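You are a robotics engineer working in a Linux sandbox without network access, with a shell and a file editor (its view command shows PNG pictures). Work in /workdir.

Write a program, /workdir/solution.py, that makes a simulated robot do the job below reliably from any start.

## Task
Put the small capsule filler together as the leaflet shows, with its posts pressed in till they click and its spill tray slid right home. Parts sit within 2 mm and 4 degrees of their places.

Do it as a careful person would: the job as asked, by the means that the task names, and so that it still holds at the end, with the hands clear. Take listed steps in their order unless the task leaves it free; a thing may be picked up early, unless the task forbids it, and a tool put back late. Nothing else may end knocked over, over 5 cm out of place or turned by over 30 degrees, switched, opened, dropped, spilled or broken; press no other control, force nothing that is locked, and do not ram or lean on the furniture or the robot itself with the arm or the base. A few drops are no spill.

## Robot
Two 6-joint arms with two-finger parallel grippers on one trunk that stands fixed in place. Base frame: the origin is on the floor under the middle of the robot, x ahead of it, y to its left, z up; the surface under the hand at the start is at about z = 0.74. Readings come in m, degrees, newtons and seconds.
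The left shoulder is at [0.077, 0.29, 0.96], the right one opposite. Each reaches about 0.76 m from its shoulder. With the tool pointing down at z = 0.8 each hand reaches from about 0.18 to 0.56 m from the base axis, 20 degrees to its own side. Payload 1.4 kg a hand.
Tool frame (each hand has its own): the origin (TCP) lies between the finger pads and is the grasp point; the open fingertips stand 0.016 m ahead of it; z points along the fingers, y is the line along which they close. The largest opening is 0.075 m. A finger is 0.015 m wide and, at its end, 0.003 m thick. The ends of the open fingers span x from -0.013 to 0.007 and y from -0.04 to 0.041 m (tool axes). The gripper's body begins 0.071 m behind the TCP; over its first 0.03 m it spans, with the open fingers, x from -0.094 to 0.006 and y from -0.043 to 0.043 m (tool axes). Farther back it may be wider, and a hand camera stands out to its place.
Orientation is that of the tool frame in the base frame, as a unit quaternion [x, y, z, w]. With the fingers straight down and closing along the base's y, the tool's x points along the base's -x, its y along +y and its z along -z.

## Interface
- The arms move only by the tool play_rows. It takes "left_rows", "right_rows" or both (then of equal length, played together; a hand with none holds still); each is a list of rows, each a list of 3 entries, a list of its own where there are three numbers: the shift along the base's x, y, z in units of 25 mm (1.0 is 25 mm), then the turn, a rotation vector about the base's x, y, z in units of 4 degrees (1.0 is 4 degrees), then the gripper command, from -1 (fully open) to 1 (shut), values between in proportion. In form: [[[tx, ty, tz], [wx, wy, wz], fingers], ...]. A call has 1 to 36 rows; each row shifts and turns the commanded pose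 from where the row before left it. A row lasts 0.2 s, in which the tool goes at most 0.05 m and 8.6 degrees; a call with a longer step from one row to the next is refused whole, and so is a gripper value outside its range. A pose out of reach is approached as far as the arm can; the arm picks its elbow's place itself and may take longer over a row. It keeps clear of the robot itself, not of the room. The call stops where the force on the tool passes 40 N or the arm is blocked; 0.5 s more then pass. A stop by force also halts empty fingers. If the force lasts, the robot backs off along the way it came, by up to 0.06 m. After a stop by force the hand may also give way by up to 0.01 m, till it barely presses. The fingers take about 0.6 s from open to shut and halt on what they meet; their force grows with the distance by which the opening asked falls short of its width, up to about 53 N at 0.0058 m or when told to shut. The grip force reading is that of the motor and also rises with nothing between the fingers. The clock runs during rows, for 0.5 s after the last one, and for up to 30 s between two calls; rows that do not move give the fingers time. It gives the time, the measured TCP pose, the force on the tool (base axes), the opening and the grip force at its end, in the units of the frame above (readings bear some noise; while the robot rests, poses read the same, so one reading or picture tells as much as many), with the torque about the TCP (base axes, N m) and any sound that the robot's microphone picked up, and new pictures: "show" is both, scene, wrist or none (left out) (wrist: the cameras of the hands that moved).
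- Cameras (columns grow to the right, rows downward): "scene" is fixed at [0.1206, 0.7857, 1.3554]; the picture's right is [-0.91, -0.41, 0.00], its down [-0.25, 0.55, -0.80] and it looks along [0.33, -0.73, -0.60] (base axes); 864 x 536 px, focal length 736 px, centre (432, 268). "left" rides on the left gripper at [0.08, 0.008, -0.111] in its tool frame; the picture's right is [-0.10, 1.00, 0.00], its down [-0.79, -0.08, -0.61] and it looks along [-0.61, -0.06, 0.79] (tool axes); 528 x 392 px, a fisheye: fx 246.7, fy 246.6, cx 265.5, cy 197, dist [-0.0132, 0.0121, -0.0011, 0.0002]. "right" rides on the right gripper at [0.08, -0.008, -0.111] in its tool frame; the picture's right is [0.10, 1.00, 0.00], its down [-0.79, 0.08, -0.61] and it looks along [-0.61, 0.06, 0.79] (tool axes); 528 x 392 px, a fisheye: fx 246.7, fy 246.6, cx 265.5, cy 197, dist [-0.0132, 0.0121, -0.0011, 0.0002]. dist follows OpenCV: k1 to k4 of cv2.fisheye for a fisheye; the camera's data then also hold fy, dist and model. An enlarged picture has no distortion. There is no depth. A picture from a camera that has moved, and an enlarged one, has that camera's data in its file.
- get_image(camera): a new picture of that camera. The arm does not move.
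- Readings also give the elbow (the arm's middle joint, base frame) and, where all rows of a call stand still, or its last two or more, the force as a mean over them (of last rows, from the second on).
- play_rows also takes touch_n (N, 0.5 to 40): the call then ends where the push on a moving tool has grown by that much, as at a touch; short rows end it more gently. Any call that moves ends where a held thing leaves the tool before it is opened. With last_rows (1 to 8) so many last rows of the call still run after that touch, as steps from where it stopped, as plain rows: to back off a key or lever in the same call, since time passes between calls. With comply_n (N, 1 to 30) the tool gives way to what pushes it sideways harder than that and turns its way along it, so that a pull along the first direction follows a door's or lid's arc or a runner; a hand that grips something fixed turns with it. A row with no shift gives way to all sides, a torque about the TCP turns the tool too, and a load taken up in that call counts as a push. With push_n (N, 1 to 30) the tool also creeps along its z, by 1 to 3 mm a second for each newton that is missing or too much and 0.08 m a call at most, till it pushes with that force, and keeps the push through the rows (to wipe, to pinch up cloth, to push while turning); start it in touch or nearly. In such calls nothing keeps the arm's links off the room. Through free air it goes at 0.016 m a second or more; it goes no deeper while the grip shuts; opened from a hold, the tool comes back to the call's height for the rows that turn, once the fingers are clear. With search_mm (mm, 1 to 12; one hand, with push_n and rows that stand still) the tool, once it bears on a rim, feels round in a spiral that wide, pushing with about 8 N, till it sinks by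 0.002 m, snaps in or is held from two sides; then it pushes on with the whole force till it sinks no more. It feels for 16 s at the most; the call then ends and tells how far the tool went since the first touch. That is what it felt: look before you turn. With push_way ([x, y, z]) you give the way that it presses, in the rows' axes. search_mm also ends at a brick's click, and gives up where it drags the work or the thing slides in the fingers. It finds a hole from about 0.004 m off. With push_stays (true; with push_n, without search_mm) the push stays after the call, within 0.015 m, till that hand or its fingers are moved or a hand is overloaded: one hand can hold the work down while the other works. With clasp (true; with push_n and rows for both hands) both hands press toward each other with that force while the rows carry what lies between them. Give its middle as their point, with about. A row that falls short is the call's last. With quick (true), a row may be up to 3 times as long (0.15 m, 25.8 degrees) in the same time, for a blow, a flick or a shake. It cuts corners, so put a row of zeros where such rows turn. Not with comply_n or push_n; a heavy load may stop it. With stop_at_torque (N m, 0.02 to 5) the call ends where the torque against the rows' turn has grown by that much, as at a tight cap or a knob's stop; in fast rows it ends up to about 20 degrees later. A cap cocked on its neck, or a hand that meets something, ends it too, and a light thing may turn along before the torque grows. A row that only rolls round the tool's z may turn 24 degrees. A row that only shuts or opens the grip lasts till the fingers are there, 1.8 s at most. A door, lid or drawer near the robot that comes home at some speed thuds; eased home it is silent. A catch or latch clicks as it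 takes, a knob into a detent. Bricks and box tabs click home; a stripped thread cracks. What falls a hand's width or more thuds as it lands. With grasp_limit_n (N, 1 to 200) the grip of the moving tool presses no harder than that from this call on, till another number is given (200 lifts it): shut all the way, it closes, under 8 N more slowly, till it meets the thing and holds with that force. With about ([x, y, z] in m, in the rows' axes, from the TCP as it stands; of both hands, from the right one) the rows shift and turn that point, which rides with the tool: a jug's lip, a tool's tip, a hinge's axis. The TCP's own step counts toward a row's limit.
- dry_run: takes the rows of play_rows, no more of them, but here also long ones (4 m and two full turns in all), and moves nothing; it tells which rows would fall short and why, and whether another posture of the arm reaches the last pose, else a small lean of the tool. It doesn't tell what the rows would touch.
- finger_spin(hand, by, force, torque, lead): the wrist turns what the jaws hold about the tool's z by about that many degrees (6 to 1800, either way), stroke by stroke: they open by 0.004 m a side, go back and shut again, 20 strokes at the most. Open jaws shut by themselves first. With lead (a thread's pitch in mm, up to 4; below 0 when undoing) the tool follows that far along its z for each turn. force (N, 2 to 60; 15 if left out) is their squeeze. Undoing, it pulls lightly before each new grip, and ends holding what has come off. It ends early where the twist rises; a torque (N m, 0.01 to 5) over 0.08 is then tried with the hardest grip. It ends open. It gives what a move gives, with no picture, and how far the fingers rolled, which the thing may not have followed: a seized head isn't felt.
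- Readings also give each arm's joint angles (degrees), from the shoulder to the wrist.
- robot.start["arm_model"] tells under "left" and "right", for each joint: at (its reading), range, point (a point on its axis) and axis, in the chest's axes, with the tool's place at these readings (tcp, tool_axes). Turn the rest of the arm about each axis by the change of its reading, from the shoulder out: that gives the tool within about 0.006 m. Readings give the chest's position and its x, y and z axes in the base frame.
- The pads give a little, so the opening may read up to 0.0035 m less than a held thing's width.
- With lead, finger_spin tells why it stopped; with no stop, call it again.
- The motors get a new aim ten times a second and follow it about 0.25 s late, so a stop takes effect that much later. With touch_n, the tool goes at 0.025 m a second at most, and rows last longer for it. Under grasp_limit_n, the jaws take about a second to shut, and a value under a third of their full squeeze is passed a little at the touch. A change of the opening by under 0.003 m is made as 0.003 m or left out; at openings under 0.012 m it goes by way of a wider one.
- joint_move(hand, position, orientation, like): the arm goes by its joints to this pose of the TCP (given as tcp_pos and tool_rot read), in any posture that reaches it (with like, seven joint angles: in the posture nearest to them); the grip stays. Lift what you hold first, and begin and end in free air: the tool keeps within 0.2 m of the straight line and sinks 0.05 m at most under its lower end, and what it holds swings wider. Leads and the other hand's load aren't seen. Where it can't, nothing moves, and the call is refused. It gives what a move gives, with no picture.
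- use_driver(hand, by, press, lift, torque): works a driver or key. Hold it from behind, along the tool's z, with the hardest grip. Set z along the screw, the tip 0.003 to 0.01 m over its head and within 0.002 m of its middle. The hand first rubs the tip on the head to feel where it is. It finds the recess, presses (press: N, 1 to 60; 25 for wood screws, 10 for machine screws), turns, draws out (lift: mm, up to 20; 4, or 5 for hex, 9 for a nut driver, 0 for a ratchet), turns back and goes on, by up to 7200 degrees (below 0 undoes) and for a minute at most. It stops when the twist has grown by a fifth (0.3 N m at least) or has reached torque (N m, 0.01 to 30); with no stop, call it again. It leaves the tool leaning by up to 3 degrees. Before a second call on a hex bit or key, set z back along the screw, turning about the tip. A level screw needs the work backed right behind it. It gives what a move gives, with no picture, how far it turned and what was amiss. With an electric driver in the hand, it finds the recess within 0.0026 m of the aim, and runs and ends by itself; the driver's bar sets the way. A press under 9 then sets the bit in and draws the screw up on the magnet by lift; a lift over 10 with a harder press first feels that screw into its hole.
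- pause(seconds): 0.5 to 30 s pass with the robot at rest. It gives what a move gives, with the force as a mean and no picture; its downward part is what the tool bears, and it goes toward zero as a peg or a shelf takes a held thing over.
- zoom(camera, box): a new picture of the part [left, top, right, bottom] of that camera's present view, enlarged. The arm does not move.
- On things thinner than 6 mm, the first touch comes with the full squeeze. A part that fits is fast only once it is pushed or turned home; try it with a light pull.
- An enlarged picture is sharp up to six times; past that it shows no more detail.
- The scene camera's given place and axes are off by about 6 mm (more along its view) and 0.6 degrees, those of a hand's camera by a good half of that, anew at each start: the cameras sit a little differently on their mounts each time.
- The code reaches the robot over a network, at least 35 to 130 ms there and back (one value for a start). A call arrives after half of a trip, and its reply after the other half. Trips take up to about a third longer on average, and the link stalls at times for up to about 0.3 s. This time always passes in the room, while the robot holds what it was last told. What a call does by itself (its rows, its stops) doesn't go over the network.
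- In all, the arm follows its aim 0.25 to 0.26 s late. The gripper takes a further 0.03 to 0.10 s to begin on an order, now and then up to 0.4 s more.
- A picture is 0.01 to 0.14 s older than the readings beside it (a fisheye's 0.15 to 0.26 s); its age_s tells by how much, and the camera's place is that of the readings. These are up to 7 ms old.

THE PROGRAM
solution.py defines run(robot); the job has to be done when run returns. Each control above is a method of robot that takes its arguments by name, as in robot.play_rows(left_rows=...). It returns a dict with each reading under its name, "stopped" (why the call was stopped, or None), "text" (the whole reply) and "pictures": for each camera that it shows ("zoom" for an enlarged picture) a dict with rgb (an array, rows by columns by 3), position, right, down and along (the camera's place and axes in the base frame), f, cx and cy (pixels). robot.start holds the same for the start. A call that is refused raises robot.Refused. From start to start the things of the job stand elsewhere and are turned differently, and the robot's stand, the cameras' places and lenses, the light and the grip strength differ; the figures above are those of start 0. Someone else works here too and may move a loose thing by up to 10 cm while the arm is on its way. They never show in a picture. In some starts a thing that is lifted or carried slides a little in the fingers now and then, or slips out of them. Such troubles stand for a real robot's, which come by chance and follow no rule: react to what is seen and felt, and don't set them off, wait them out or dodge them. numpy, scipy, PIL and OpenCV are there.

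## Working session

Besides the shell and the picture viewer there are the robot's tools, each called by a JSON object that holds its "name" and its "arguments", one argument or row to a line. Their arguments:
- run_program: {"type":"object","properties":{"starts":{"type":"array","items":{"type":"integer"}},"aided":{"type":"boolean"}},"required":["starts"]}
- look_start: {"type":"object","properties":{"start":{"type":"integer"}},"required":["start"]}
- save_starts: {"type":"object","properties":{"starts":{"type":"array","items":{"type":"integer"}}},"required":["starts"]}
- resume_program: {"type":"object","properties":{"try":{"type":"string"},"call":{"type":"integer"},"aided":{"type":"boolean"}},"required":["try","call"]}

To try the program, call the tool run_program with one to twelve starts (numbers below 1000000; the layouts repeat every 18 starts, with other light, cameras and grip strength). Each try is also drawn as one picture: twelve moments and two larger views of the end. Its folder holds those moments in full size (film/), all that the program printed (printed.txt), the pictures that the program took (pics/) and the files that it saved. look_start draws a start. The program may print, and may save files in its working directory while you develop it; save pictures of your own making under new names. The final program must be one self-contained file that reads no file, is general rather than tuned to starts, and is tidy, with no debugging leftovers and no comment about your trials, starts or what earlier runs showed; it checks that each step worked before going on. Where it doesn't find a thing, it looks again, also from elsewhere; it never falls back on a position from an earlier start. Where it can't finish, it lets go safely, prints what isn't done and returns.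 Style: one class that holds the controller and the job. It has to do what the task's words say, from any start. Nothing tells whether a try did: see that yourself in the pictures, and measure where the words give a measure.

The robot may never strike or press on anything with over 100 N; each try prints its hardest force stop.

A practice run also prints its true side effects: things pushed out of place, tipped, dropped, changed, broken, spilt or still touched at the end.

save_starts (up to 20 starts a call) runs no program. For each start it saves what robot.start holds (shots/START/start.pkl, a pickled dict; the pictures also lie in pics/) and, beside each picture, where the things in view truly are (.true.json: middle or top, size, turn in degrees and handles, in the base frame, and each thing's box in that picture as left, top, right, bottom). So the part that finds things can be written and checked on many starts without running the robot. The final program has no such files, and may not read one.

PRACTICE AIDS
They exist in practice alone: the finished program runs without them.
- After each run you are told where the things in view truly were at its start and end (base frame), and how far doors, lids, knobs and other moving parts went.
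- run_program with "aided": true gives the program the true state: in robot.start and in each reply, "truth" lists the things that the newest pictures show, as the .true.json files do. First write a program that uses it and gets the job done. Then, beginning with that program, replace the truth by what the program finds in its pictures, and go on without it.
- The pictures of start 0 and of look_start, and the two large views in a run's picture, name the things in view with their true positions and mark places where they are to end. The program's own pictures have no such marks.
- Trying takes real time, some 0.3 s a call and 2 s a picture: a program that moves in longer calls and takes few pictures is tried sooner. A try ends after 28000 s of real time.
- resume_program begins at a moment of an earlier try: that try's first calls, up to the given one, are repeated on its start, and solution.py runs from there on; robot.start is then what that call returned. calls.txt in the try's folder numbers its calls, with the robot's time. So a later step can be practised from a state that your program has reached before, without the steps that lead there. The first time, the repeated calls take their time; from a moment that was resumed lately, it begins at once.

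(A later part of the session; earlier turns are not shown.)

```bash
cd /workdir; cat > truth.py <<'E'
import json,pickle,glob
def things(i):
    out={}
    best=[]
    for c in ('scene','left','right'):
        t=json.load(open(f'shots/{i}/pics/000_{c}.true.json'))['things']
        for x in t:
            out[(x['name'],tuple(x['centre']))]=x
    return list(out.values())
if __name__=='__main__':
  for i in range(18):
    t=things(i)
    print('---',i)
    for n in ['filler base','spill tray','spacer','post tray','plate tray','narrow tamper','narrow body plate']:
        print('   ',n,[(x['centre'],x['yaw'],x['tilt']) for x in t if x['name']==n])
    print('   tilted',[(x['name'],x['tilt']) for x in t if x['tilt']], set(x['name'] for x in t)-{'filler base','spill tray','spacer','post tray','plate tray','narrow tamper','narrow body plate','guide post','narrow middle plate','narrow capping plate'})
E
python3 truth.py
```

```text
--- 0
    filler base [([0.363, 0.0, 0.751], 171.0, 0)]
    spill tray [([0.31, 0.252, 0.753], -77.0, 0)]
    spacer [([0.505, 0.239, 0.753], -165.0, 0), ([0.457, 0.407, 0.753], -67.0, 0), ([0.362, 0.369, 0.753], 67.0, 0), ([0.352, 0.151, 0.753], -156.0, 0)]
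    post tray [([0.372, 0.266, 0.747], -77.0, 0)]
    plate tray [([0.364, -0.245, 0.744], -93.0, 0)]
    narrow tamper [([0.359, -0.333, 0.761], -3.0, 0)]
    narrow body plate [([0.366, -0.209, 0.748], -93.0, 0)]
   tilted [] set()
--- 1
    filler base [([0.441, -0.068, 0.751], 99.0, 0)]
    spill tray [([0.383, 0.217, 0.753], -81.0, 0)]
    spacer [([0.494, 0.196, 0.753], -67.0, 0), ([0.529, 0.352, 0.753], -164.0, 0), ([0.468, 0.141, 0.753], -61.0, 0), ([0.343, 0.122, 0.753], -113.0, 0)]
    post tray [([0.445, 0.227, 0.747], -81.0, 0)]
    plate tray [([0.459, -0.333, 0.744], -82.0, 0)]
    narrow tamper [([0.375, -0.461, 0.761], 6.0, 0)]
    narrow body plate [([0.454, -0.298, 0.748], -82.0, 0)]
   tilted [] set()
--- 2
    filler base [([0.401, 0.092, 0.751], -139.0, 0)]
    spill tray [([0.28, 0.333, 0.753], -85.0, 0)]
    spacer [([0.296, 0.458, 0.753], 110.0, 0), ([0.358, 0.286, 0.753], 12.0, 0), ([0.478, 0.259, 0.753], 32.0, 0), ([0.262, 0.41, 0.753], 160.0, 0)]
    post tray [([0.343, 0.338, 0.747], -85.0, 0)]
    plate tray [([0.344, -0.249, 0.744], -91.0, 0)]
    narrow tamper [([0.421, -0.359, 0.761], -94.0, 0)]
    narrow body plate [([0.345, -0.213, 0.748], -91.0, 0)]
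   tilted [] set()
--- 3
    filler base [([0.451, 0.101, 0.751], -52.0, 0)]
    spill tray [([0.294, 0.444, 0.753], 111.0, 0)]
    spacer [([0.286, 0.274, 0.753], 97.0, 0), ([0.411, 0.507, 0.753], -163.0, 0), ([0.323, 0.332, 0.753], -151.0, 0), ([0.445, 0.275, 0.753], -111.0, 0)]
    post tray [([0.37, 0.387, 0.747], -87.0, 0)]
    plate tray [([0.392, -0.172, 0.744], -85.0, 0)]
    narrow tamper [([0.392, -0.314, 0.759], -175.0, 10)]
    narrow body plate [([0.389, -0.136, 0.748], -85.0, 0)]
   tilted [('narrow tamper', 10)] set()
--- 4
    filler base [([0.496, 0.051, 0.751], 7.0, 0)]
    spill tray [([0.386, 0.368, 0.753], 50.0, 0)]
    spacer [([0.455, 0.467, 0.749], -74.0, 0), ([0.336, 0.197, 0.753], -106.0, 0), ([0.36, 0.227, 0.753], -85.0, 0), ([0.561, 0.274, 0.753], 94.0, 0)]
    post tray [([0.441, 0.311, 0.747], -96.0, 0)]
    plate tray [([0.479, -0.204, 0.744], -81.0, 0)]
    narrow tamper [([0.492, -0.291, 0.761], 9.0, 0)]
    narrow body plate [([0.473, -0.169, 0.748], -81.0, 0)]
   tilted [] set()
--- 5
    filler base [([0.443, 0.042, 0.751], 63.0, 0)]
    spill tray [([0.357, 0.346, 0.753], -68.0, 0)]
    spacer [([0.46, 0.447, 0.753], 84.0, 0), ([0.475, 0.402, 0.753], 42.0, 0), ([0.423, 0.208, 0.753], 115.0, 0), ([0.39, 0.225, 0.753], -74.0, 0)]
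    post tray [([0.45, 0.332, 0.747], -88.0, 0)]
    plate tray [([0.473, -0.253, 0.744], -95.0, 0)]
    narrow tamper [([0.465, -0.341, 0.761], -5.0, 0)]
    narrow body plate [([0.476, -0.217, 0.748], -95.0, 0)]
   tilted [] set()
--- 6
    filler base [([0.439, -0.152, 0.751], -65.0, 0)]
    spill tray [([0.275, 0.143, 0.753], -128.0, 0)]
    spacer [([0.479, 0.27, 0.753], 177.0, 0), ([0.36, 0.187, 0.753], 163.0, 0), ([0.446, 0.03, 0.749], 179.0, 0), ([0.51, 0.27, 0.749], 144.0, 0)]
    post tray [([0.36, 0.175, 0.747], -90.0, 0)]
    plate tray [([0.373, -0.414, 0.744], -94.0, 0)]
    narrow tamper [([0.33, -0.503, 0.761], -27.0, 0)]
    narrow body plate [([0.375, -0.378, 0.748], -94.0, 0)]
   tilted [] set()
--- 7
    filler base [([0.42, -0.105, 0.751], -111.0, 0)]
    spill tray [([0.355, 0.148, 0.753], -83.0, 0)]
    spacer [([0.371, 0.237, 0.753], 96.0, 0), ([0.309, 0.068, 0.753], 104.0, 0), ([0.298, 0.106, 0.753], -81.0, 0), ([0.521, 0.317, 0.749], -18.0, 0)]
    post tray [([0.417, 0.156, 0.747], -83.0, 0)]
    plate tray [([0.391, -0.352, 0.744], -94.0, 0)]
    narrow tamper [([0.439, -0.443, 0.761], 18.0, 0)]
    narrow body plate [([0.393, -0.316, 0.748], -94.0, 0)]
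   tilted [] set()
--- 8
    filler base [([0.439, 0.015, 0.751], -121.0, 0)]
    spill tray [([0.346, 0.325, 0.753], -89.0, 0)]
    spacer [([0.458, 0.438, 0.753], -98.0, 0), ([0.438, 0.242, 0.753], 14.0, 0), ([0.338, 0.446, 0.753], 119.0, 0), ([0.522, 0.338, 0.753], -90.0, 0)]
    post tray [([0.409, 0.326, 0.747], -89.0, 0)]
    plate tray [([0.408, -0.273, 0.744], -80.0, 0)]
    narrow tamper [([0.423, -0.36, 0.761], 10.0, 0)]
    narrow body plate [([0.402, -0.238, 0.748], -80.0, 0)]
   tilted [] set()
--- 9
    filler base [([0.463, -0.085, 0.751], -53.0, 0)]
    spill tray [([0.336, 0.168, 0.753], -83.0, 0)]
    spacer [([0.318, 0.279, 0.753], 10.0, 0), ([0.352, 0.086, 0.753], 81.0, 0), ([0.435, 0.19, 0.753], -110.0, 0), ([0.56, 0.205, 0.746], -82.0, 90)]
    post tray [([0.399, 0.175, 0.747], -83.0, 0)]
    plate tray [([0.389, -0.373, 0.744], -91.0, 0)]
    narrow tamper [([0.465, -0.458, 0.761], -162.0, 0)]
    narrow body plate [([0.389, -0.337, 0.748], -91.0, 0)]
   tilted [('spacer', 90)] set()
--- 10
    filler base [([0.42, 0.036, 0.751], -38.0, 0)]
    spill tray [([0.358, 0.338, 0.753], 13.0, 0)]
    spacer [([0.341, 0.254, 0.753], 42.0, 0), ([0.329, 0.173, 0.749], -118.0, 0), ([0.296, 0.462, 0.753], 25.0, 0), ([0.335, 0.456, 0.753], 34.0, 0)]
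    post tray [([0.377, 0.343, 0.747], -86.0, 0)]
    plate tray [([0.355, -0.235, 0.744], -70.0, 0)]
    narrow tamper [([0.377, -0.341, 0.761], 65.0, 0)]
    narrow body plate [([0.342, -0.201, 0.748], -70.0, 0)]
   tilted [] set()
--- 11
    filler base [([0.443, -0.021, 0.751], -157.0, 0)]
    spill tray [([0.27, 0.248, 0.753], 103.0, 0)]
    spacer [([0.258, 0.143, 0.753], 40.0, 0), ([0.338, 0.363, 0.753], -2.0, 0), ([0.516, 0.18, 0.746], 79.0, 90), ([0.302, 0.351, 0.753], -166.0, 0)]
    post tray [([0.346, 0.247, 0.747], -87.0, 0)]
    plate tray [([0.4, -0.357, 0.744], -95.0, 0)]
    narrow tamper [([0.321, -0.466, 0.761], 175.0, 0)]
    narrow body plate [([0.403, -0.322, 0.748], -95.0, 0)]
   tilted [('spacer', 90)] set()
--- 12
    filler base [([0.337, 0.049, 0.751], 56.0, 0)]
    spill tray [([0.308, 0.359, 0.753], 155.0, 0)]
    spacer [([0.46, 0.351, 0.753], 3.0, 0), ([0.492, 0.249, 0.753], -111.0, 0), ([0.417, 0.259, 0.753], -146.0, 0), ([0.236, 0.252, 0.753], 169.0, 0)]
    post tray [([0.353, 0.307, 0.747], -81.0, 0)]
    plate tray [([0.348, -0.213, 0.744], -81.0, 0)]
    narrow tamper [([0.331, -0.3, 0.761], -3.0, 0)]
    narrow body plate [([0.342, -0.177, 0.748], -81.0, 0)]
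   tilted [] set()
--- 13
    filler base [([0.378, 0.051, 0.751], 178.0, 0)]
    spill tray [([0.369, 0.337, 0.753], -97.0, 0)]
    spacer [([0.373, 0.444, 0.753], 137.0, 0), ([0.544, 0.228, 0.753], 54.0, 0), ([0.404, 0.254, 0.753], 134.0, 0), ([0.46, 0.364, 0.753], -17.0, 0)]
    post tray [([0.431, 0.33, 0.747], -97.0, 0)]
    plate tray [([0.435, -0.204, 0.744], -82.0, 0)]
    narrow tamper [([0.448, -0.291, 0.761], 8.0, 0)]
    narrow body plate [([0.43, -0.168, 0.748], -82.0, 0)]
   tilted [] set()
--- 14
    filler base [([0.489, -0.035, 0.751], -46.0, 0)]
    spill tray [([0.399, 0.225, 0.753], -88.0, 0)]
    spacer [([0.517, 0.259, 0.753], -58.0, 0), ([0.451, 0.103, 0.753], 14.0, 0), ([0.379, 0.344, 0.753], 132.0, 0), ([0.515, 0.223, 0.753], -172.0, 0)]
    post tray [([0.462, 0.227, 0.747], -88.0, 0)]
    plate tray [([0.47, -0.331, 0.744], -69.0, 0)]
    narrow tamper [([0.554, -0.392, 0.761], 7.0, 0)]
    narrow body plate [([0.458, -0.297, 0.748], -69.0, 0)]
   tilted [] set()
--- 15
    filler base [([0.438, -0.076, 0.751], 95.0, 0)]
    spill tray [([0.4, 0.21, 0.753], -102.0, 0)]
    spacer [([0.532, 0.345, 0.753], 57.0, 0), ([0.403, 0.336, 0.753], 60.0, 0), ([0.585, 0.082, 0.749], -47.0, 0), ([0.514, 0.179, 0.753], -139.0, 0)]
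    post tray [([0.46, 0.225, 0.747], -90.0, 0)]
    plate tray [([0.467, -0.351, 0.744], -105.0, 0)]
    narrow tamper [([0.443, -0.436, 0.761], -15.0, 0)]
    narrow body plate [([0.476, -0.316, 0.748], -105.0, 0)]
   tilted [] set()
--- 16
    filler base [([0.403, 0.003, 0.751], -93.0, 0)]
    spill tray [([0.374, 0.315, 0.753], 67.0, 0)]
    spacer [([0.453, 0.283, 0.753], -43.0, 0), ([0.281, 0.163, 0.753], 68.0, 0), ([0.455, 0.391, 0.753], 130.0, 0), ([0.572, 0.172, 0.746], -70.0, 90)]
    post tray [([0.411, 0.278, 0.747], -91.0, 0)]
    plate tray [([0.425, -0.278, 0.744], -96.0, 0)]
    narrow tamper [([0.417, -0.366, 0.761], -6.0, 0)]
    narrow body plate [([0.429, -0.242, 0.748], -96.0, 0)]
   tilted [('spacer', 90)] set()
--- 17
    filler base [([0.528, 0.025, 0.751], 19.0, 0)]
    spill tray [([0.367, 0.293, 0.753], -62.0, 0)]
    spacer [([0.608, 0.192, 0.749], 9.0, 0), ([0.539, 0.175, 0.746], 63.0, 90), ([0.453, 0.43, 0.753], 16.0, 0), ([0.518, 0.484, 0.746], -3.0, 90)]
    post tray [([0.46, 0.325, 0.747], -90.0, 0)]
    plate tray [([0.503, -0.228, 0.744], -90.0, 0)]
    narrow tamper [([0.502, -0.316, 0.761], 0.0, 0)]
    narrow body plate [([0.503, -0.192, 0.748], -90.0, 0)]
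   tilted [('spacer', 90), ('spacer', 90)] set()
```

```bash
cd /workdir; cat > solution.py <<'E'
import numpy as np
from PIL import Image
def run(robot):
    print([m for m in dir(robot) if not m.startswith('_')])
    for n,box in enumerate([[100,10,400,200],[150,100,300,250],[260,40,380,160],[190,140,330,260],[190,200,330,320],[280,130,400,250],[430,210,590,310],[420,350,530,450],[300,280,380,450],[460,130,650,250]]):
        r=robot.zoom(camera='scene',box=box)
        p=r['pictures']['zoom']
        print(n,{k:(v if k!='rgb' else v.shape) for k,v in p.items()})
        print(r['text'])
    r=robot.zoom(camera='left',box=[150,60,240,190])
    p=r['pictures']['zoom']
    print({k:(v if k!='rgb' else v.shape) for k,v in p.items()})
    print(r.keys())
E
```

```text
(no output)
```

{"name": "run_program", "arguments": {
  "starts": [0]
}}

```text
start 0: the program ran to its end; ended at 1 s after 11 calls; force stops 0; side effects: none; picture: runs/002_start0/film.png
truly, at the start (base frame, m): filler base middle [0.363, 0.0, 0.751], turned 171.0 degrees; spill tray middle [0.31, 0.252, 0.753], turned -77.0 degrees; spacer middle [0.505, 0.239, 0.753], turned -165.0 degrees; spacer middle [0.457, 0.407, 0.753], turned -67.0 degrees; spacer middle [0.362, 0.369, 0.753], turned 67.0 degrees; spacer middle [0.352, 0.151, 0.753], turned -156.0 degrees; narrow body plate middle [0.366, -0.209, 0.748], turned -93.0 degrees; narrow middle plate middle [0.448, -0.214, 0.748], turned -93.0 degrees; narrow capping plate middle [0.285, -0.205, 0.75], turned -93.0 degrees; narrow tamper middle [0.359, -0.333, 0.761], turned -3.0 degrees; guide post middle [0.436, 0.367, 0.777], turned -77.0 degrees; guide post middle [0.448, 0.313, 0.777], turned -77.0 degrees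; guide post middle [0.461, 0.258, 0.777], turned -77.0 degrees; guide post middle [0.473, 0.203, 0.777], turned -77.0 degrees; post tray middle [0.372, 0.266, 0.747], turned -77.0 degrees; plate tray middle [0.364, -0.245, 0.744], turned -93.0 degrees
truly, at the end (base frame, m): filler base middle [0.363, 0.0, 0.751], turned 171.0 degrees; spill tray middle [0.31, 0.252, 0.753], turned -77.0 degrees; spacer middle [0.505, 0.239, 0.753], turned -165.0 degrees; spacer middle [0.457, 0.407, 0.753], turned -67.0 degrees; spacer middle [0.362, 0.369, 0.753], turned 67.0 degrees; spacer middle [0.352, 0.151, 0.753], turned -156.0 degrees; narrow body plate middle [0.366, -0.209, 0.748], turned -93.0 degrees; narrow middle plate middle [0.448, -0.214, 0.748], turned -93.0 degrees; narrow capping plate middle [0.285, -0.205, 0.75], turned -93.0 degrees; narrow tamper middle [0.359, -0.333, 0.761], turned -3.0 degrees; guide post middle [0.436, 0.367, 0.777], turned -77.0 degrees; guide post middle [0.448, 0.313, 0.777], turned -77.0 degrees; guide post middle [0.461, 0.258, 0.777], turned -77.0 degrees; guide post middle [0.473, 0.203, 0.777], turned -77.0 degrees; post tray middle [0.372, 0.266, 0.747], turned -77.0 degrees; plate tray middle [0.364, -0.245, 0.744], turned -93.0 degrees
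nd cy of its own
3 {'position': array([0.1206, 0.7857, 1.3554]), 'right': array([-0.9118, -0.4106,  0.    ]), 'down': array([-0.246 ,  0.5463, -0.8007]), 'along': array([ 0.3287, -0.7301, -0.5991]), 'f': 3288.9, 'cx': 1200.3, 'cy': 571.7, 'age_s': 0.077, 'rgb': (536, 864, 3)}
4.47 times; it has an f, cx and cy of its own
4 {'position': array([0.1206, 0.7857, 1.3554]), 'right': array([-0.9118, -0.4106,  0.    ]), 'down': array([-0.246 ,  0.5463, -0.8007]), 'along': array([ 0.3287, -0.7301, -0.5991]), 'f': 3288.9, 'cx': 1200.3, 'cy': 303.7, 'age_s': 0.097, 'rgb': (536, 864, 3)}
4.47 times; it has an f, cx and cy of its own
5 {'position': array([0.1206, 0.7857, 1.3554]), 'right': array([-0.9118, -0.4106,  0.    ]), 'down': array([-0.246 ,  0.5463, -0.8007]), 'along': array([ 0.3287, -0.7301, -0.5991]), 'f': 3288.9, 'cx': 842.9, 'cy': 616.4, 'age_s': 0.074, 'rgb': (536, 864, 3)}
4.47 times; it has an f, cx and cy of its own
6 {'position': array([0.1206, 0.7857, 1.3554]), 'right': array([-0.9118, -0.4106,  0.    ]), 'down': array([-0.246 ,  0.5463, -0.8007]), 'along': array([ 0.3287, -0.7301, -0.5991]), 'f': 3946.7, 'cx': 13.9, 'cy': 310.9, 'age_s': 0.094, 'rgb': (536, 864, 3)}
5.36 times; it has an f, cx and cy of its own
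7 {'position': array([0.1206, 0.7857, 1.3554]), 'right': array([-0.9118, -0.4106,  0.    ]), 'down': array([-0.246 ,  0.5463, -0.8007]), 'along': array([ 0.3287, -0.7301, -0.5991]), 'f': 3946.7, 'cx': 201.5, 'cy': -439.5, 'age_s': 0.071, 'rgb': (536, 864, 3)}
5.36 times; it has an f, cx and cy of its own
8 {'position': array([0.1206, 0.7857, 1.3554]), 'right': array([-0.9118, -0.4106,  0.    ]), 'down': array([-0.246 ,  0.5463, -0.8007]), 'along': array([ 0.3287, -0.7301, -0.5991]), 'f': 2321.6, 'cx': 722.1, 'cy': -37.8, 'age_s': 0.091, 'rgb': (536, 864, 3)}
3.15 times; it has an f, cx and cy of its own
9 {'position': array([0.1206, 0.7857, 1.3554]), 'right': array([-0.9118, -0.4106,  0.    ]), 'down': array([-0.246 ,  0.5463, -0.8007]), 'along': array([ 0.3287, -0.7301, -0.5991]), 'f': 3288.9, 'cx': -117.4, 'cy': 616.4, 'age_s': 0.078, 'rgb': (536, 864, 3)}
4.47 times; it has an f, cx and cy of its own
{'position': array([0.23  , 0.1292, 1.072 ]), 'right': array([0.1026, 0.9947, 0.0047]), 'down': array([ 0.7834, -0.0837,  0.6159]), 'along': array([ 0.6131, -0.0594, -0.7879]), 'f': 806.2, 'cx': 537.8, 'cy': 550.7, 'age_s': 0.214, 'rgb': (528, 528, 3)}
dict_keys(['stopped', 'text', '3.27 times; it has an f, cx and cy of its own', 'pictures'])
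```

```bash
cd /workdir; ls -R runs/002_start0; head -5 runs/002_start0/printed.txt; cat runs/002_start0/calls.txt
```

```text
runs/002_start0:
calls.txt
film
film.png
pics
printed.txt
solution.py

runs/002_start0/film:
00_0s.png
01_0s.png
02_0s.png
03_0s.png
04_0s.png
05_0s.png
06_1s.png
07_1s.png
08_1s.png
09_1s.png
10_1s.png
11_1s.png

runs/002_start0/pics:
000_left.json
000_left.png
000_right.json
000_right.png
000_scene.json
000_scene.png
001_zoom.json
001_zoom.png
002_zoom.json
002_zoom.png
003_zoom.json
003_zoom.png
004_zoom.json
004_zoom.png
005_zoom.json
005_zoom.png
006_zoom.json
006_zoom.png
007_zoom.json
007_zoom.png
008_zoom.json
008_zoom.png
009_zoom.json
009_zoom.png
010_zoom.json
010_zoom.png
011_zoom.json
011_zoom.png
['Refused', 'start']
0 {'position': array([0.1206, 0.7857, 1.3554]), 'right': array([-0.9118, -0.4106,  0.    ]), 'down': array([-0.246 ,  0.5463, -0.8007]), 'along': array([ 0.3287, -0.7301, -0.5991]), 'f': 2077.2, 'cx': 945.4, 'cy': 727.8, 'age_s': 0.093, 'rgb': (536, 864, 3)}
2.82 times; it has an f, cx and cy of its own
1 {'position': array([0.1206, 0.7857, 1.3554]), 'right': array([-0.9118, -0.4106,  0.    ]), 'down': array([-0.246 ,  0.5463, -0.8007]), 'along': array([ 0.3287, -0.7301, -0.5991]), 'f': 2631.1, 'cx': 1171.7, 'cy': 600.3, 'age_s': 0.08, 'rgb': (536, 864, 3)}
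3.57 times; it has an f, cx and cy of its own
1 0.1 s zoom
2 0.2 s zoom
3 0.3 s zoom
4 0.4 s zoom
5 0.6 s zoom
6 0.7 s zoom
7 0.8 s zoom
8 0.9 s zoom
9 1.0 s zoom
10 1.1 s zoom
11 1.2 s zoom
```

View /workdir/runs/002_start0/film.png

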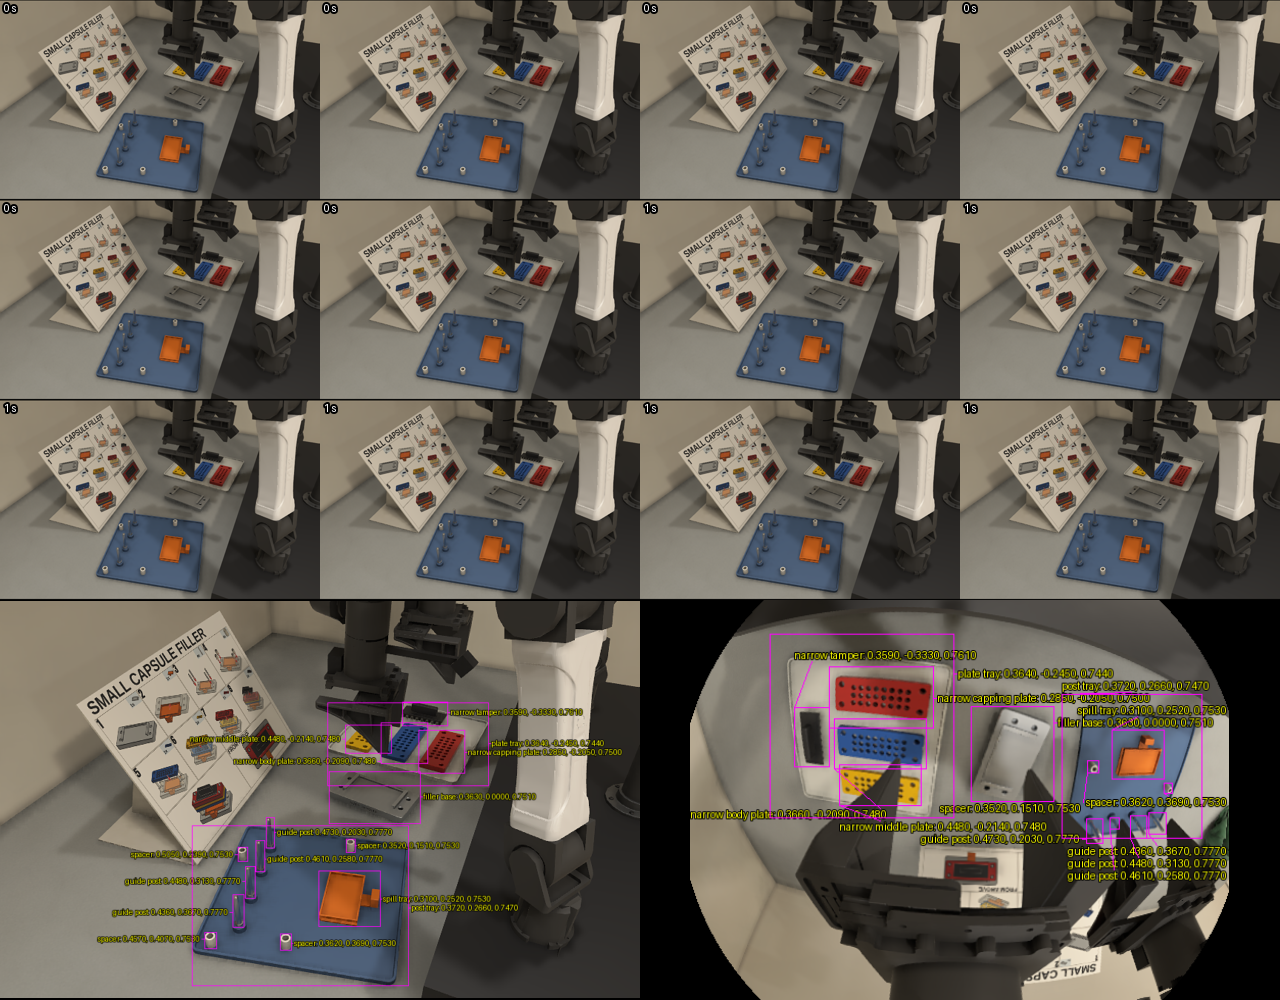

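```bash
cd /workdir; python3 -c "
import cv2,numpy as np
L=lambda i:cv2.imread(f'runs/002_start0/pics/{i:03d}_zoom.png')
cv2.imwrite('pics/a.png',np.vstack([np.hstack([L(2),L(3)]),np.hstack([L(5),L(6)])]))
cv2.imwrite('pics/b.png',np.vstack([np.hstack([L(7),L(8)]),np.hstack([L(9),L(10)])]))
"
```

```text
(no output)
```

View /workdir/pics/a.png

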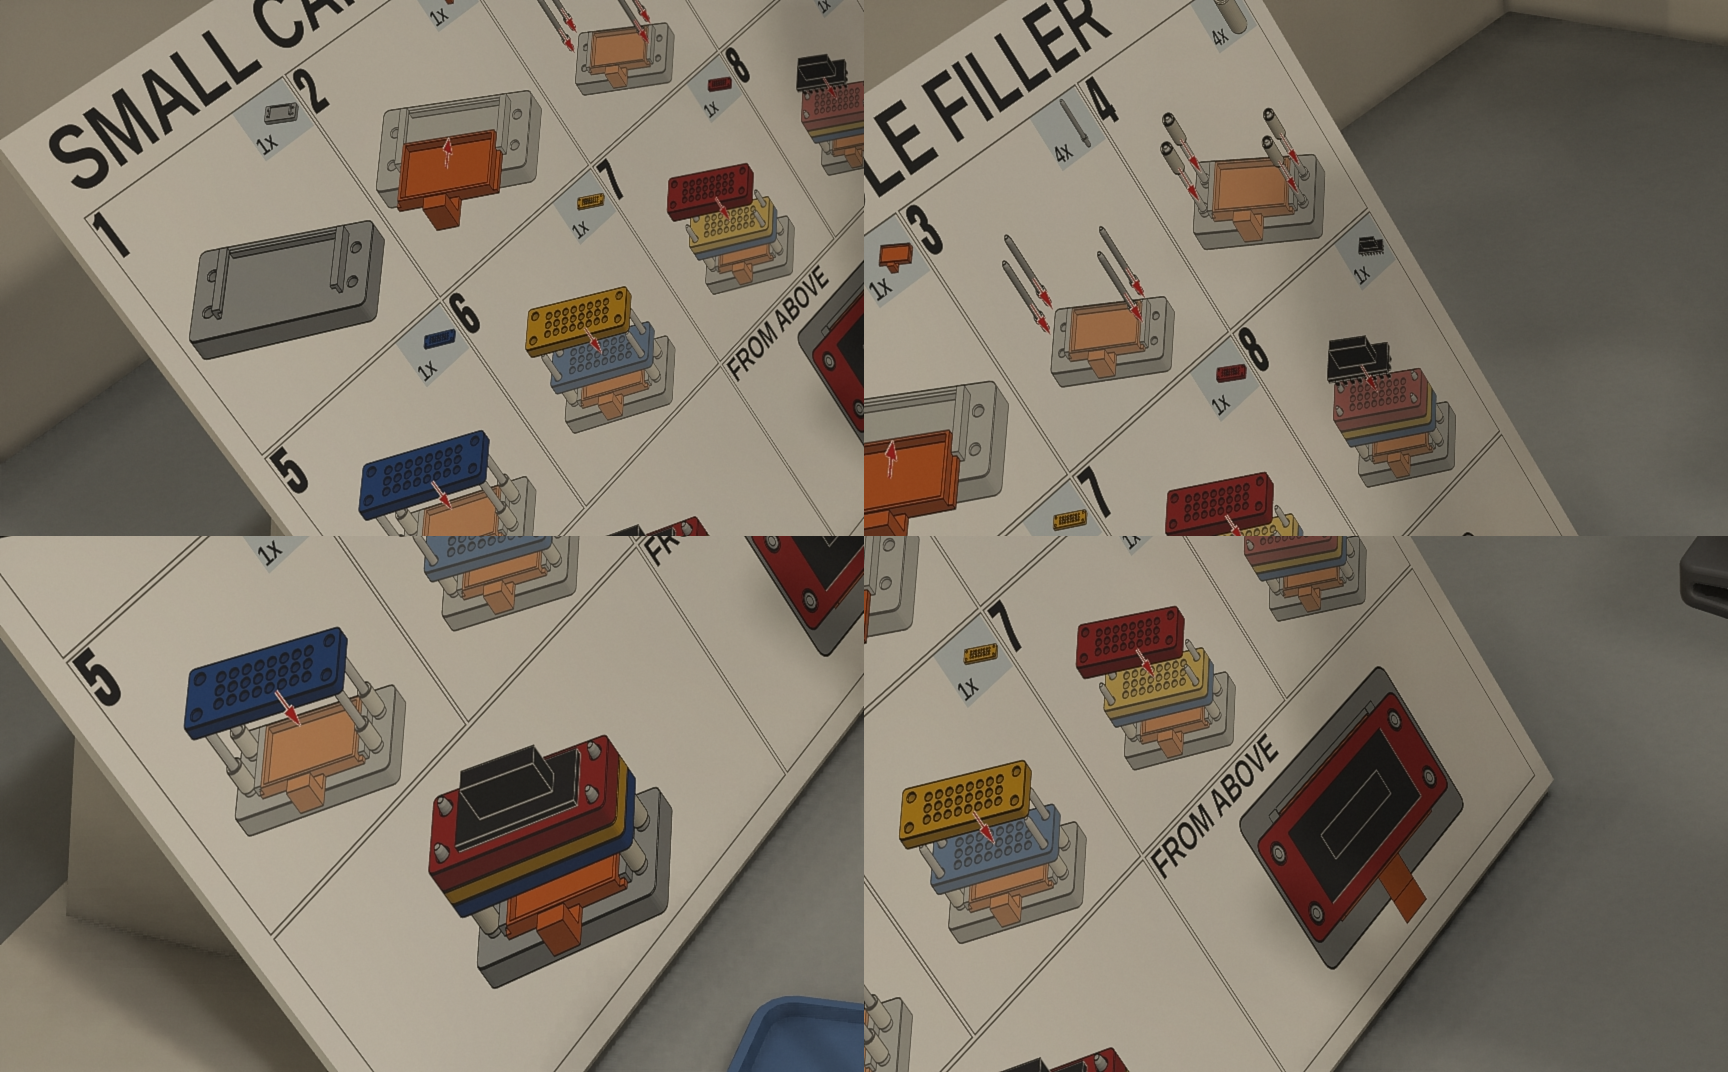

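View /workdir/pics/b.png

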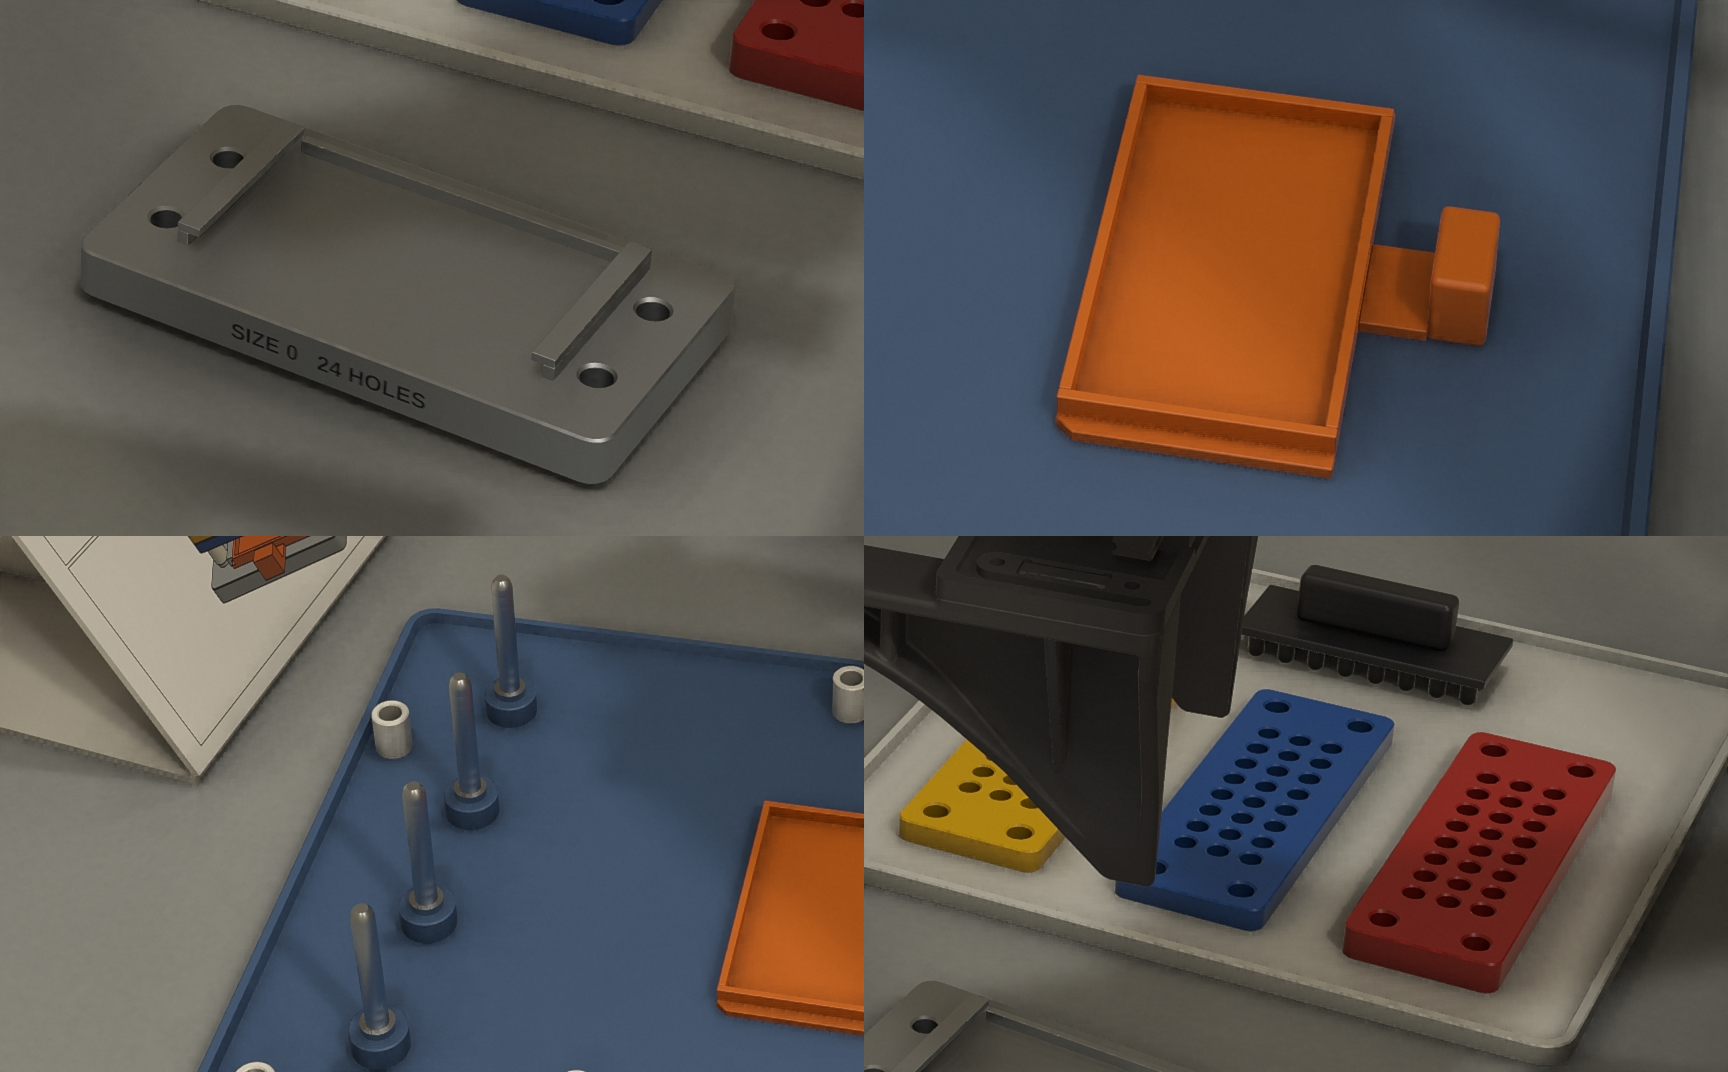

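```bash
cd /workdir; cat > solution.py <<'E'
import numpy as np, os, time
from scipy.spatial.transform import Rotation as Rot
def run(robot):
    print(os.getcwd(), os.listdir('.'))
    p0=np.array(robot.start['left_tcp_pos']); cmd=p0.copy()
    def go(d,n=1,hold=0,**k):
        nonlocal cmd
        d=np.array(d)/1000
        rows=[[list(d/n/0.025),[0,0,0],-1]]*n+[[[0,0,0],[0,0,0],-1]]*hold
        t=time.time()
        r=robot.play_rows(left_rows=rows,show='none',**k)
        cmd=cmd+d
        print(d*1000,'t',r['time'],'err',np.round((np.array(r['left_tcp_pos'])-cmd)*1000,1),'rel',np.round((np.array(r['left_tcp_pos'])-p0)*1000,1),r['left_tool_rot'],r['left_wrist_force'],round(time.time()-t,2))
        return r
    r=go([0,0,0]); print(r['text']); print({k:v for k,v in r.items() if k not in('text',)})
    go([0,0,0])
    go([50,50,-80],4)
    go([0,0,0]);go([0,0,0],1,5)
    for ax in range(3):
        for s in (1,-1):
            for i in range(8):
                d=[0,0,0]; d[ax]=s
                go(d)
    for ax in range(3):
        for s in (20,-20,-20,20):
            d=[0,0,0]; d[ax]=s
            go(d,2)
    r=robot.dry_run(left_rows=[[[4,-12,0],[0,0,0],-1]]); print(r)
    r=robot.pause(seconds=1); print(r['text'])
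    r=robot.get_image(camera='left'); print(r.keys(), r['text'])
E
```

```text
(no output)
```

{"name": "run_program", "arguments": {
  "starts": [0]
}}

```text
start 0: the program ran to its end; ended at 58 s after 68 calls; force stops 0; side effects: none; picture: runs/003_start0/film.png
truly, at the start (base frame, m): filler base middle [0.363, 0.0, 0.751], turned 171.0 degrees; spill tray middle [0.31, 0.252, 0.753], turned -77.0 degrees; spacer middle [0.505, 0.239, 0.753], turned -165.0 degrees; spacer middle [0.457, 0.407, 0.753], turned -67.0 degrees; spacer middle [0.362, 0.369, 0.753], turned 67.0 degrees; spacer middle [0.352, 0.151, 0.753], turned -156.0 degrees; narrow body plate middle [0.366, -0.209, 0.748], turned -93.0 degrees; narrow middle plate middle [0.448, -0.214, 0.748], turned -93.0 degrees; narrow capping plate middle [0.285, -0.205, 0.75], turned -93.0 degrees; narrow tamper middle [0.359, -0.333, 0.761], turned -3.0 degrees; guide post middle [0.436, 0.367, 0.777], turned -77.0 degrees; guide post middle [0.448, 0.313, 0.777], turned -77.0 degrees; guide post middle [0.461, 0.258, 0.777], turned -77.0 degrees; guide post middle [0.473, 0.203, 0.777], turned -77.0 degrees; post tray middle [0.372, 0.266, 0.747], turned -77.0 degrees; plate tray middle [0.364, -0.245, 0.744], turned -93.0 degrees
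truly, at the end (base frame, m): filler base middle [0.363, 0.0, 0.751], turned 171.0 degrees; spill tray middle [0.31, 0.252, 0.753], turned -77.0 degrees; spacer middle [0.505, 0.239, 0.753], turned -165.0 degrees; spacer middle [0.457, 0.407, 0.753], turned -67.0 degrees; spacer middle [0.362, 0.369, 0.753], turned 67.0 degrees; spacer middle [0.352, 0.151, 0.753], turned -156.0 degrees; narrow body plate middle [0.366, -0.209, 0.748], turned -93.0 degrees; narrow middle plate middle [0.448, -0.214, 0.748], turned -93.0 degrees; narrow capping plate middle [0.285, -0.205, 0.75], turned -93.0 degrees; narrow tamper middle [0.359, -0.333, 0.761], turned -3.0 degrees; guide post middle [0.436, 0.367, 0.777], turned -77.0 degrees; guide post middle [0.448, 0.313, 0.777], turned -77.0 degrees; guide post middle [0.461, 0.258, 0.777], turned -77.0 degrees; guide post middle [0.473, 0.203, 0.777], turned -77.0 degrees; post tray middle [0.372, 0.266, 0.747], turned -77.0 degrees; plate tray middle [0.364, -0.245, 0.744], turned -93.0 degrees
.4 -2.7] rel [ 49.9  51.4 -82.7] [0.002, 1.0, 0.005, -0.002] [6.4, -1.1, 0.3] 0.36
[-20.   0.   0.] t 47.0 err [ 0.5  0.3 -2.5] rel [ 30.5  50.3 -82.5] [0.003, 1.0, 0.005, -0.002] [4.0, -1.0, 0.7] 0.24
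[20.  0.  0.] t 48.0 err [-3.2 -3.3 -0. ] rel [ 46.8  46.7 -80. ] [0.003, 1.0, 0.002, 0.004] [-3.4, 1.3, -0.6] 0.25
[ 0. 20.  0.] t 49.0 err [ 2.1 -3.9 -0.6] rel [ 52.1  66.1 -80.6] [0.001, 1.0, 0.003, 0.003] [3.1, -1.2, 0.8] 0.26
[  0. -20.   0.] t 50.0 err [-1.8  1.7  1.1] rel [ 48.2  51.7 -78.9] [0.004, 1.0, 0.003, 0.004] [-3.5, 2.2, -1.2] 0.26
[  0. -20.   0.] t 51.0 err [-1.1  2.7  0.5] rel [ 48.9  32.7 -79.5] [0.004, 1.0, 0.003, 0.004] [-4.7, 2.3, -0.8] 0.36
[ 0. 20.  0.] t 52.0 err [-1.6 -2.3 -3.4] rel [ 48.4  47.7 -83.4] [0.001, 1.0, 0.005, -0.003] [4.6, -2.0, -0.5] 0.25
[ 0.  0. 20.] t 53.0 err [-3.3 -1.3 -7.9] rel [ 46.7  48.7 -67.9] [0.001, 1.0, 0.007, -0.007] [-1.0, -0.8, -2.2] 0.25
[  0.   0. -20.] t 54.0 err [ 2.  -2.7  5. ] rel [ 52.   47.3 -75. ] [0.002, 1.0, 0.001, 0.008] [0.7, -1.5, 1.6] 0.29
[  0.   0. -20.] t 55.0 err [ 1.4 -2.1  4.7] rel [ 51.4  47.9 -95.3] [0.002, 1.0, 0.001, 0.008] [1.2, -1.1, 2.2] 0.27
[ 0.  0. 20.] t 56.0 err [-3.8  1.4 -6.2] rel [ 46.2  51.4 -86.2] [0.002, 1.0, 0.007, -0.007] [1.1, -0.9, -2.1] 0.25
{'stopped': None, 'text': 'left hand would fall short: row 1 (row 1: joint 4 at its end (1 is at the shoulder); short by 0.132 m and 0.0 degrees; no clear posture reaches the last pose from here)', 'left hand would fall short': 'row 1 (row 1: joint 4 at its end (1 is at the shoulder); short by 0.132 m and 0.0 degrees; no clear posture reaches the last pose from here)', 'pictures': {}}
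time: 57.7
left_tcp_pos: [0.3582, 0.1725, 0.875]
left_tool_rot: [0.002, 1.0, 0.007, -0.007]
left_wrist_force: [-0.6, -0.7, -2.3]
left_mean force: [-0.63, -0.34, -1.86]
left_wrist_torque: [-0.01, -0.04, 0.03]
left_finger_gap: 0.075
left_gripper_force: 0.1
left_joint angles: [20.6, 25.0, 0.0, 98.3, 57.7, 90.5, 20.4]
left_elbow: [0.1829, 0.2538, 1.199]
right_tcp_pos: [0.2621, -0.0782, 0.9942]
right_tool_rot: [-0.003, 1.0, 0.0, 0.003]
right_wrist_force: [-0.2, 0.3, -0.3]
right_mean force: [0.13, -0.03, 0.04]
right_wrist_torque: [0.02, 0.01, 0.0]
right_finger_gap: 0.075
right_gripper_force: 0.1
right_joint angles: [42.2, 12.8, 0.0, 87.0, 79.9, 90.3, 41.9]
right_elbow: [0.118, -0.247, 1.2171]
chest position: [-0.0, -0.0, 0.96]
chest axes: [[1.0, 0.0, 0.0], [0.0, 1.0, 0.0], [0.0, 0.0, 1.0]]
dict_keys(['stopped', 'text', 'taken', 'pictures']) taken
```

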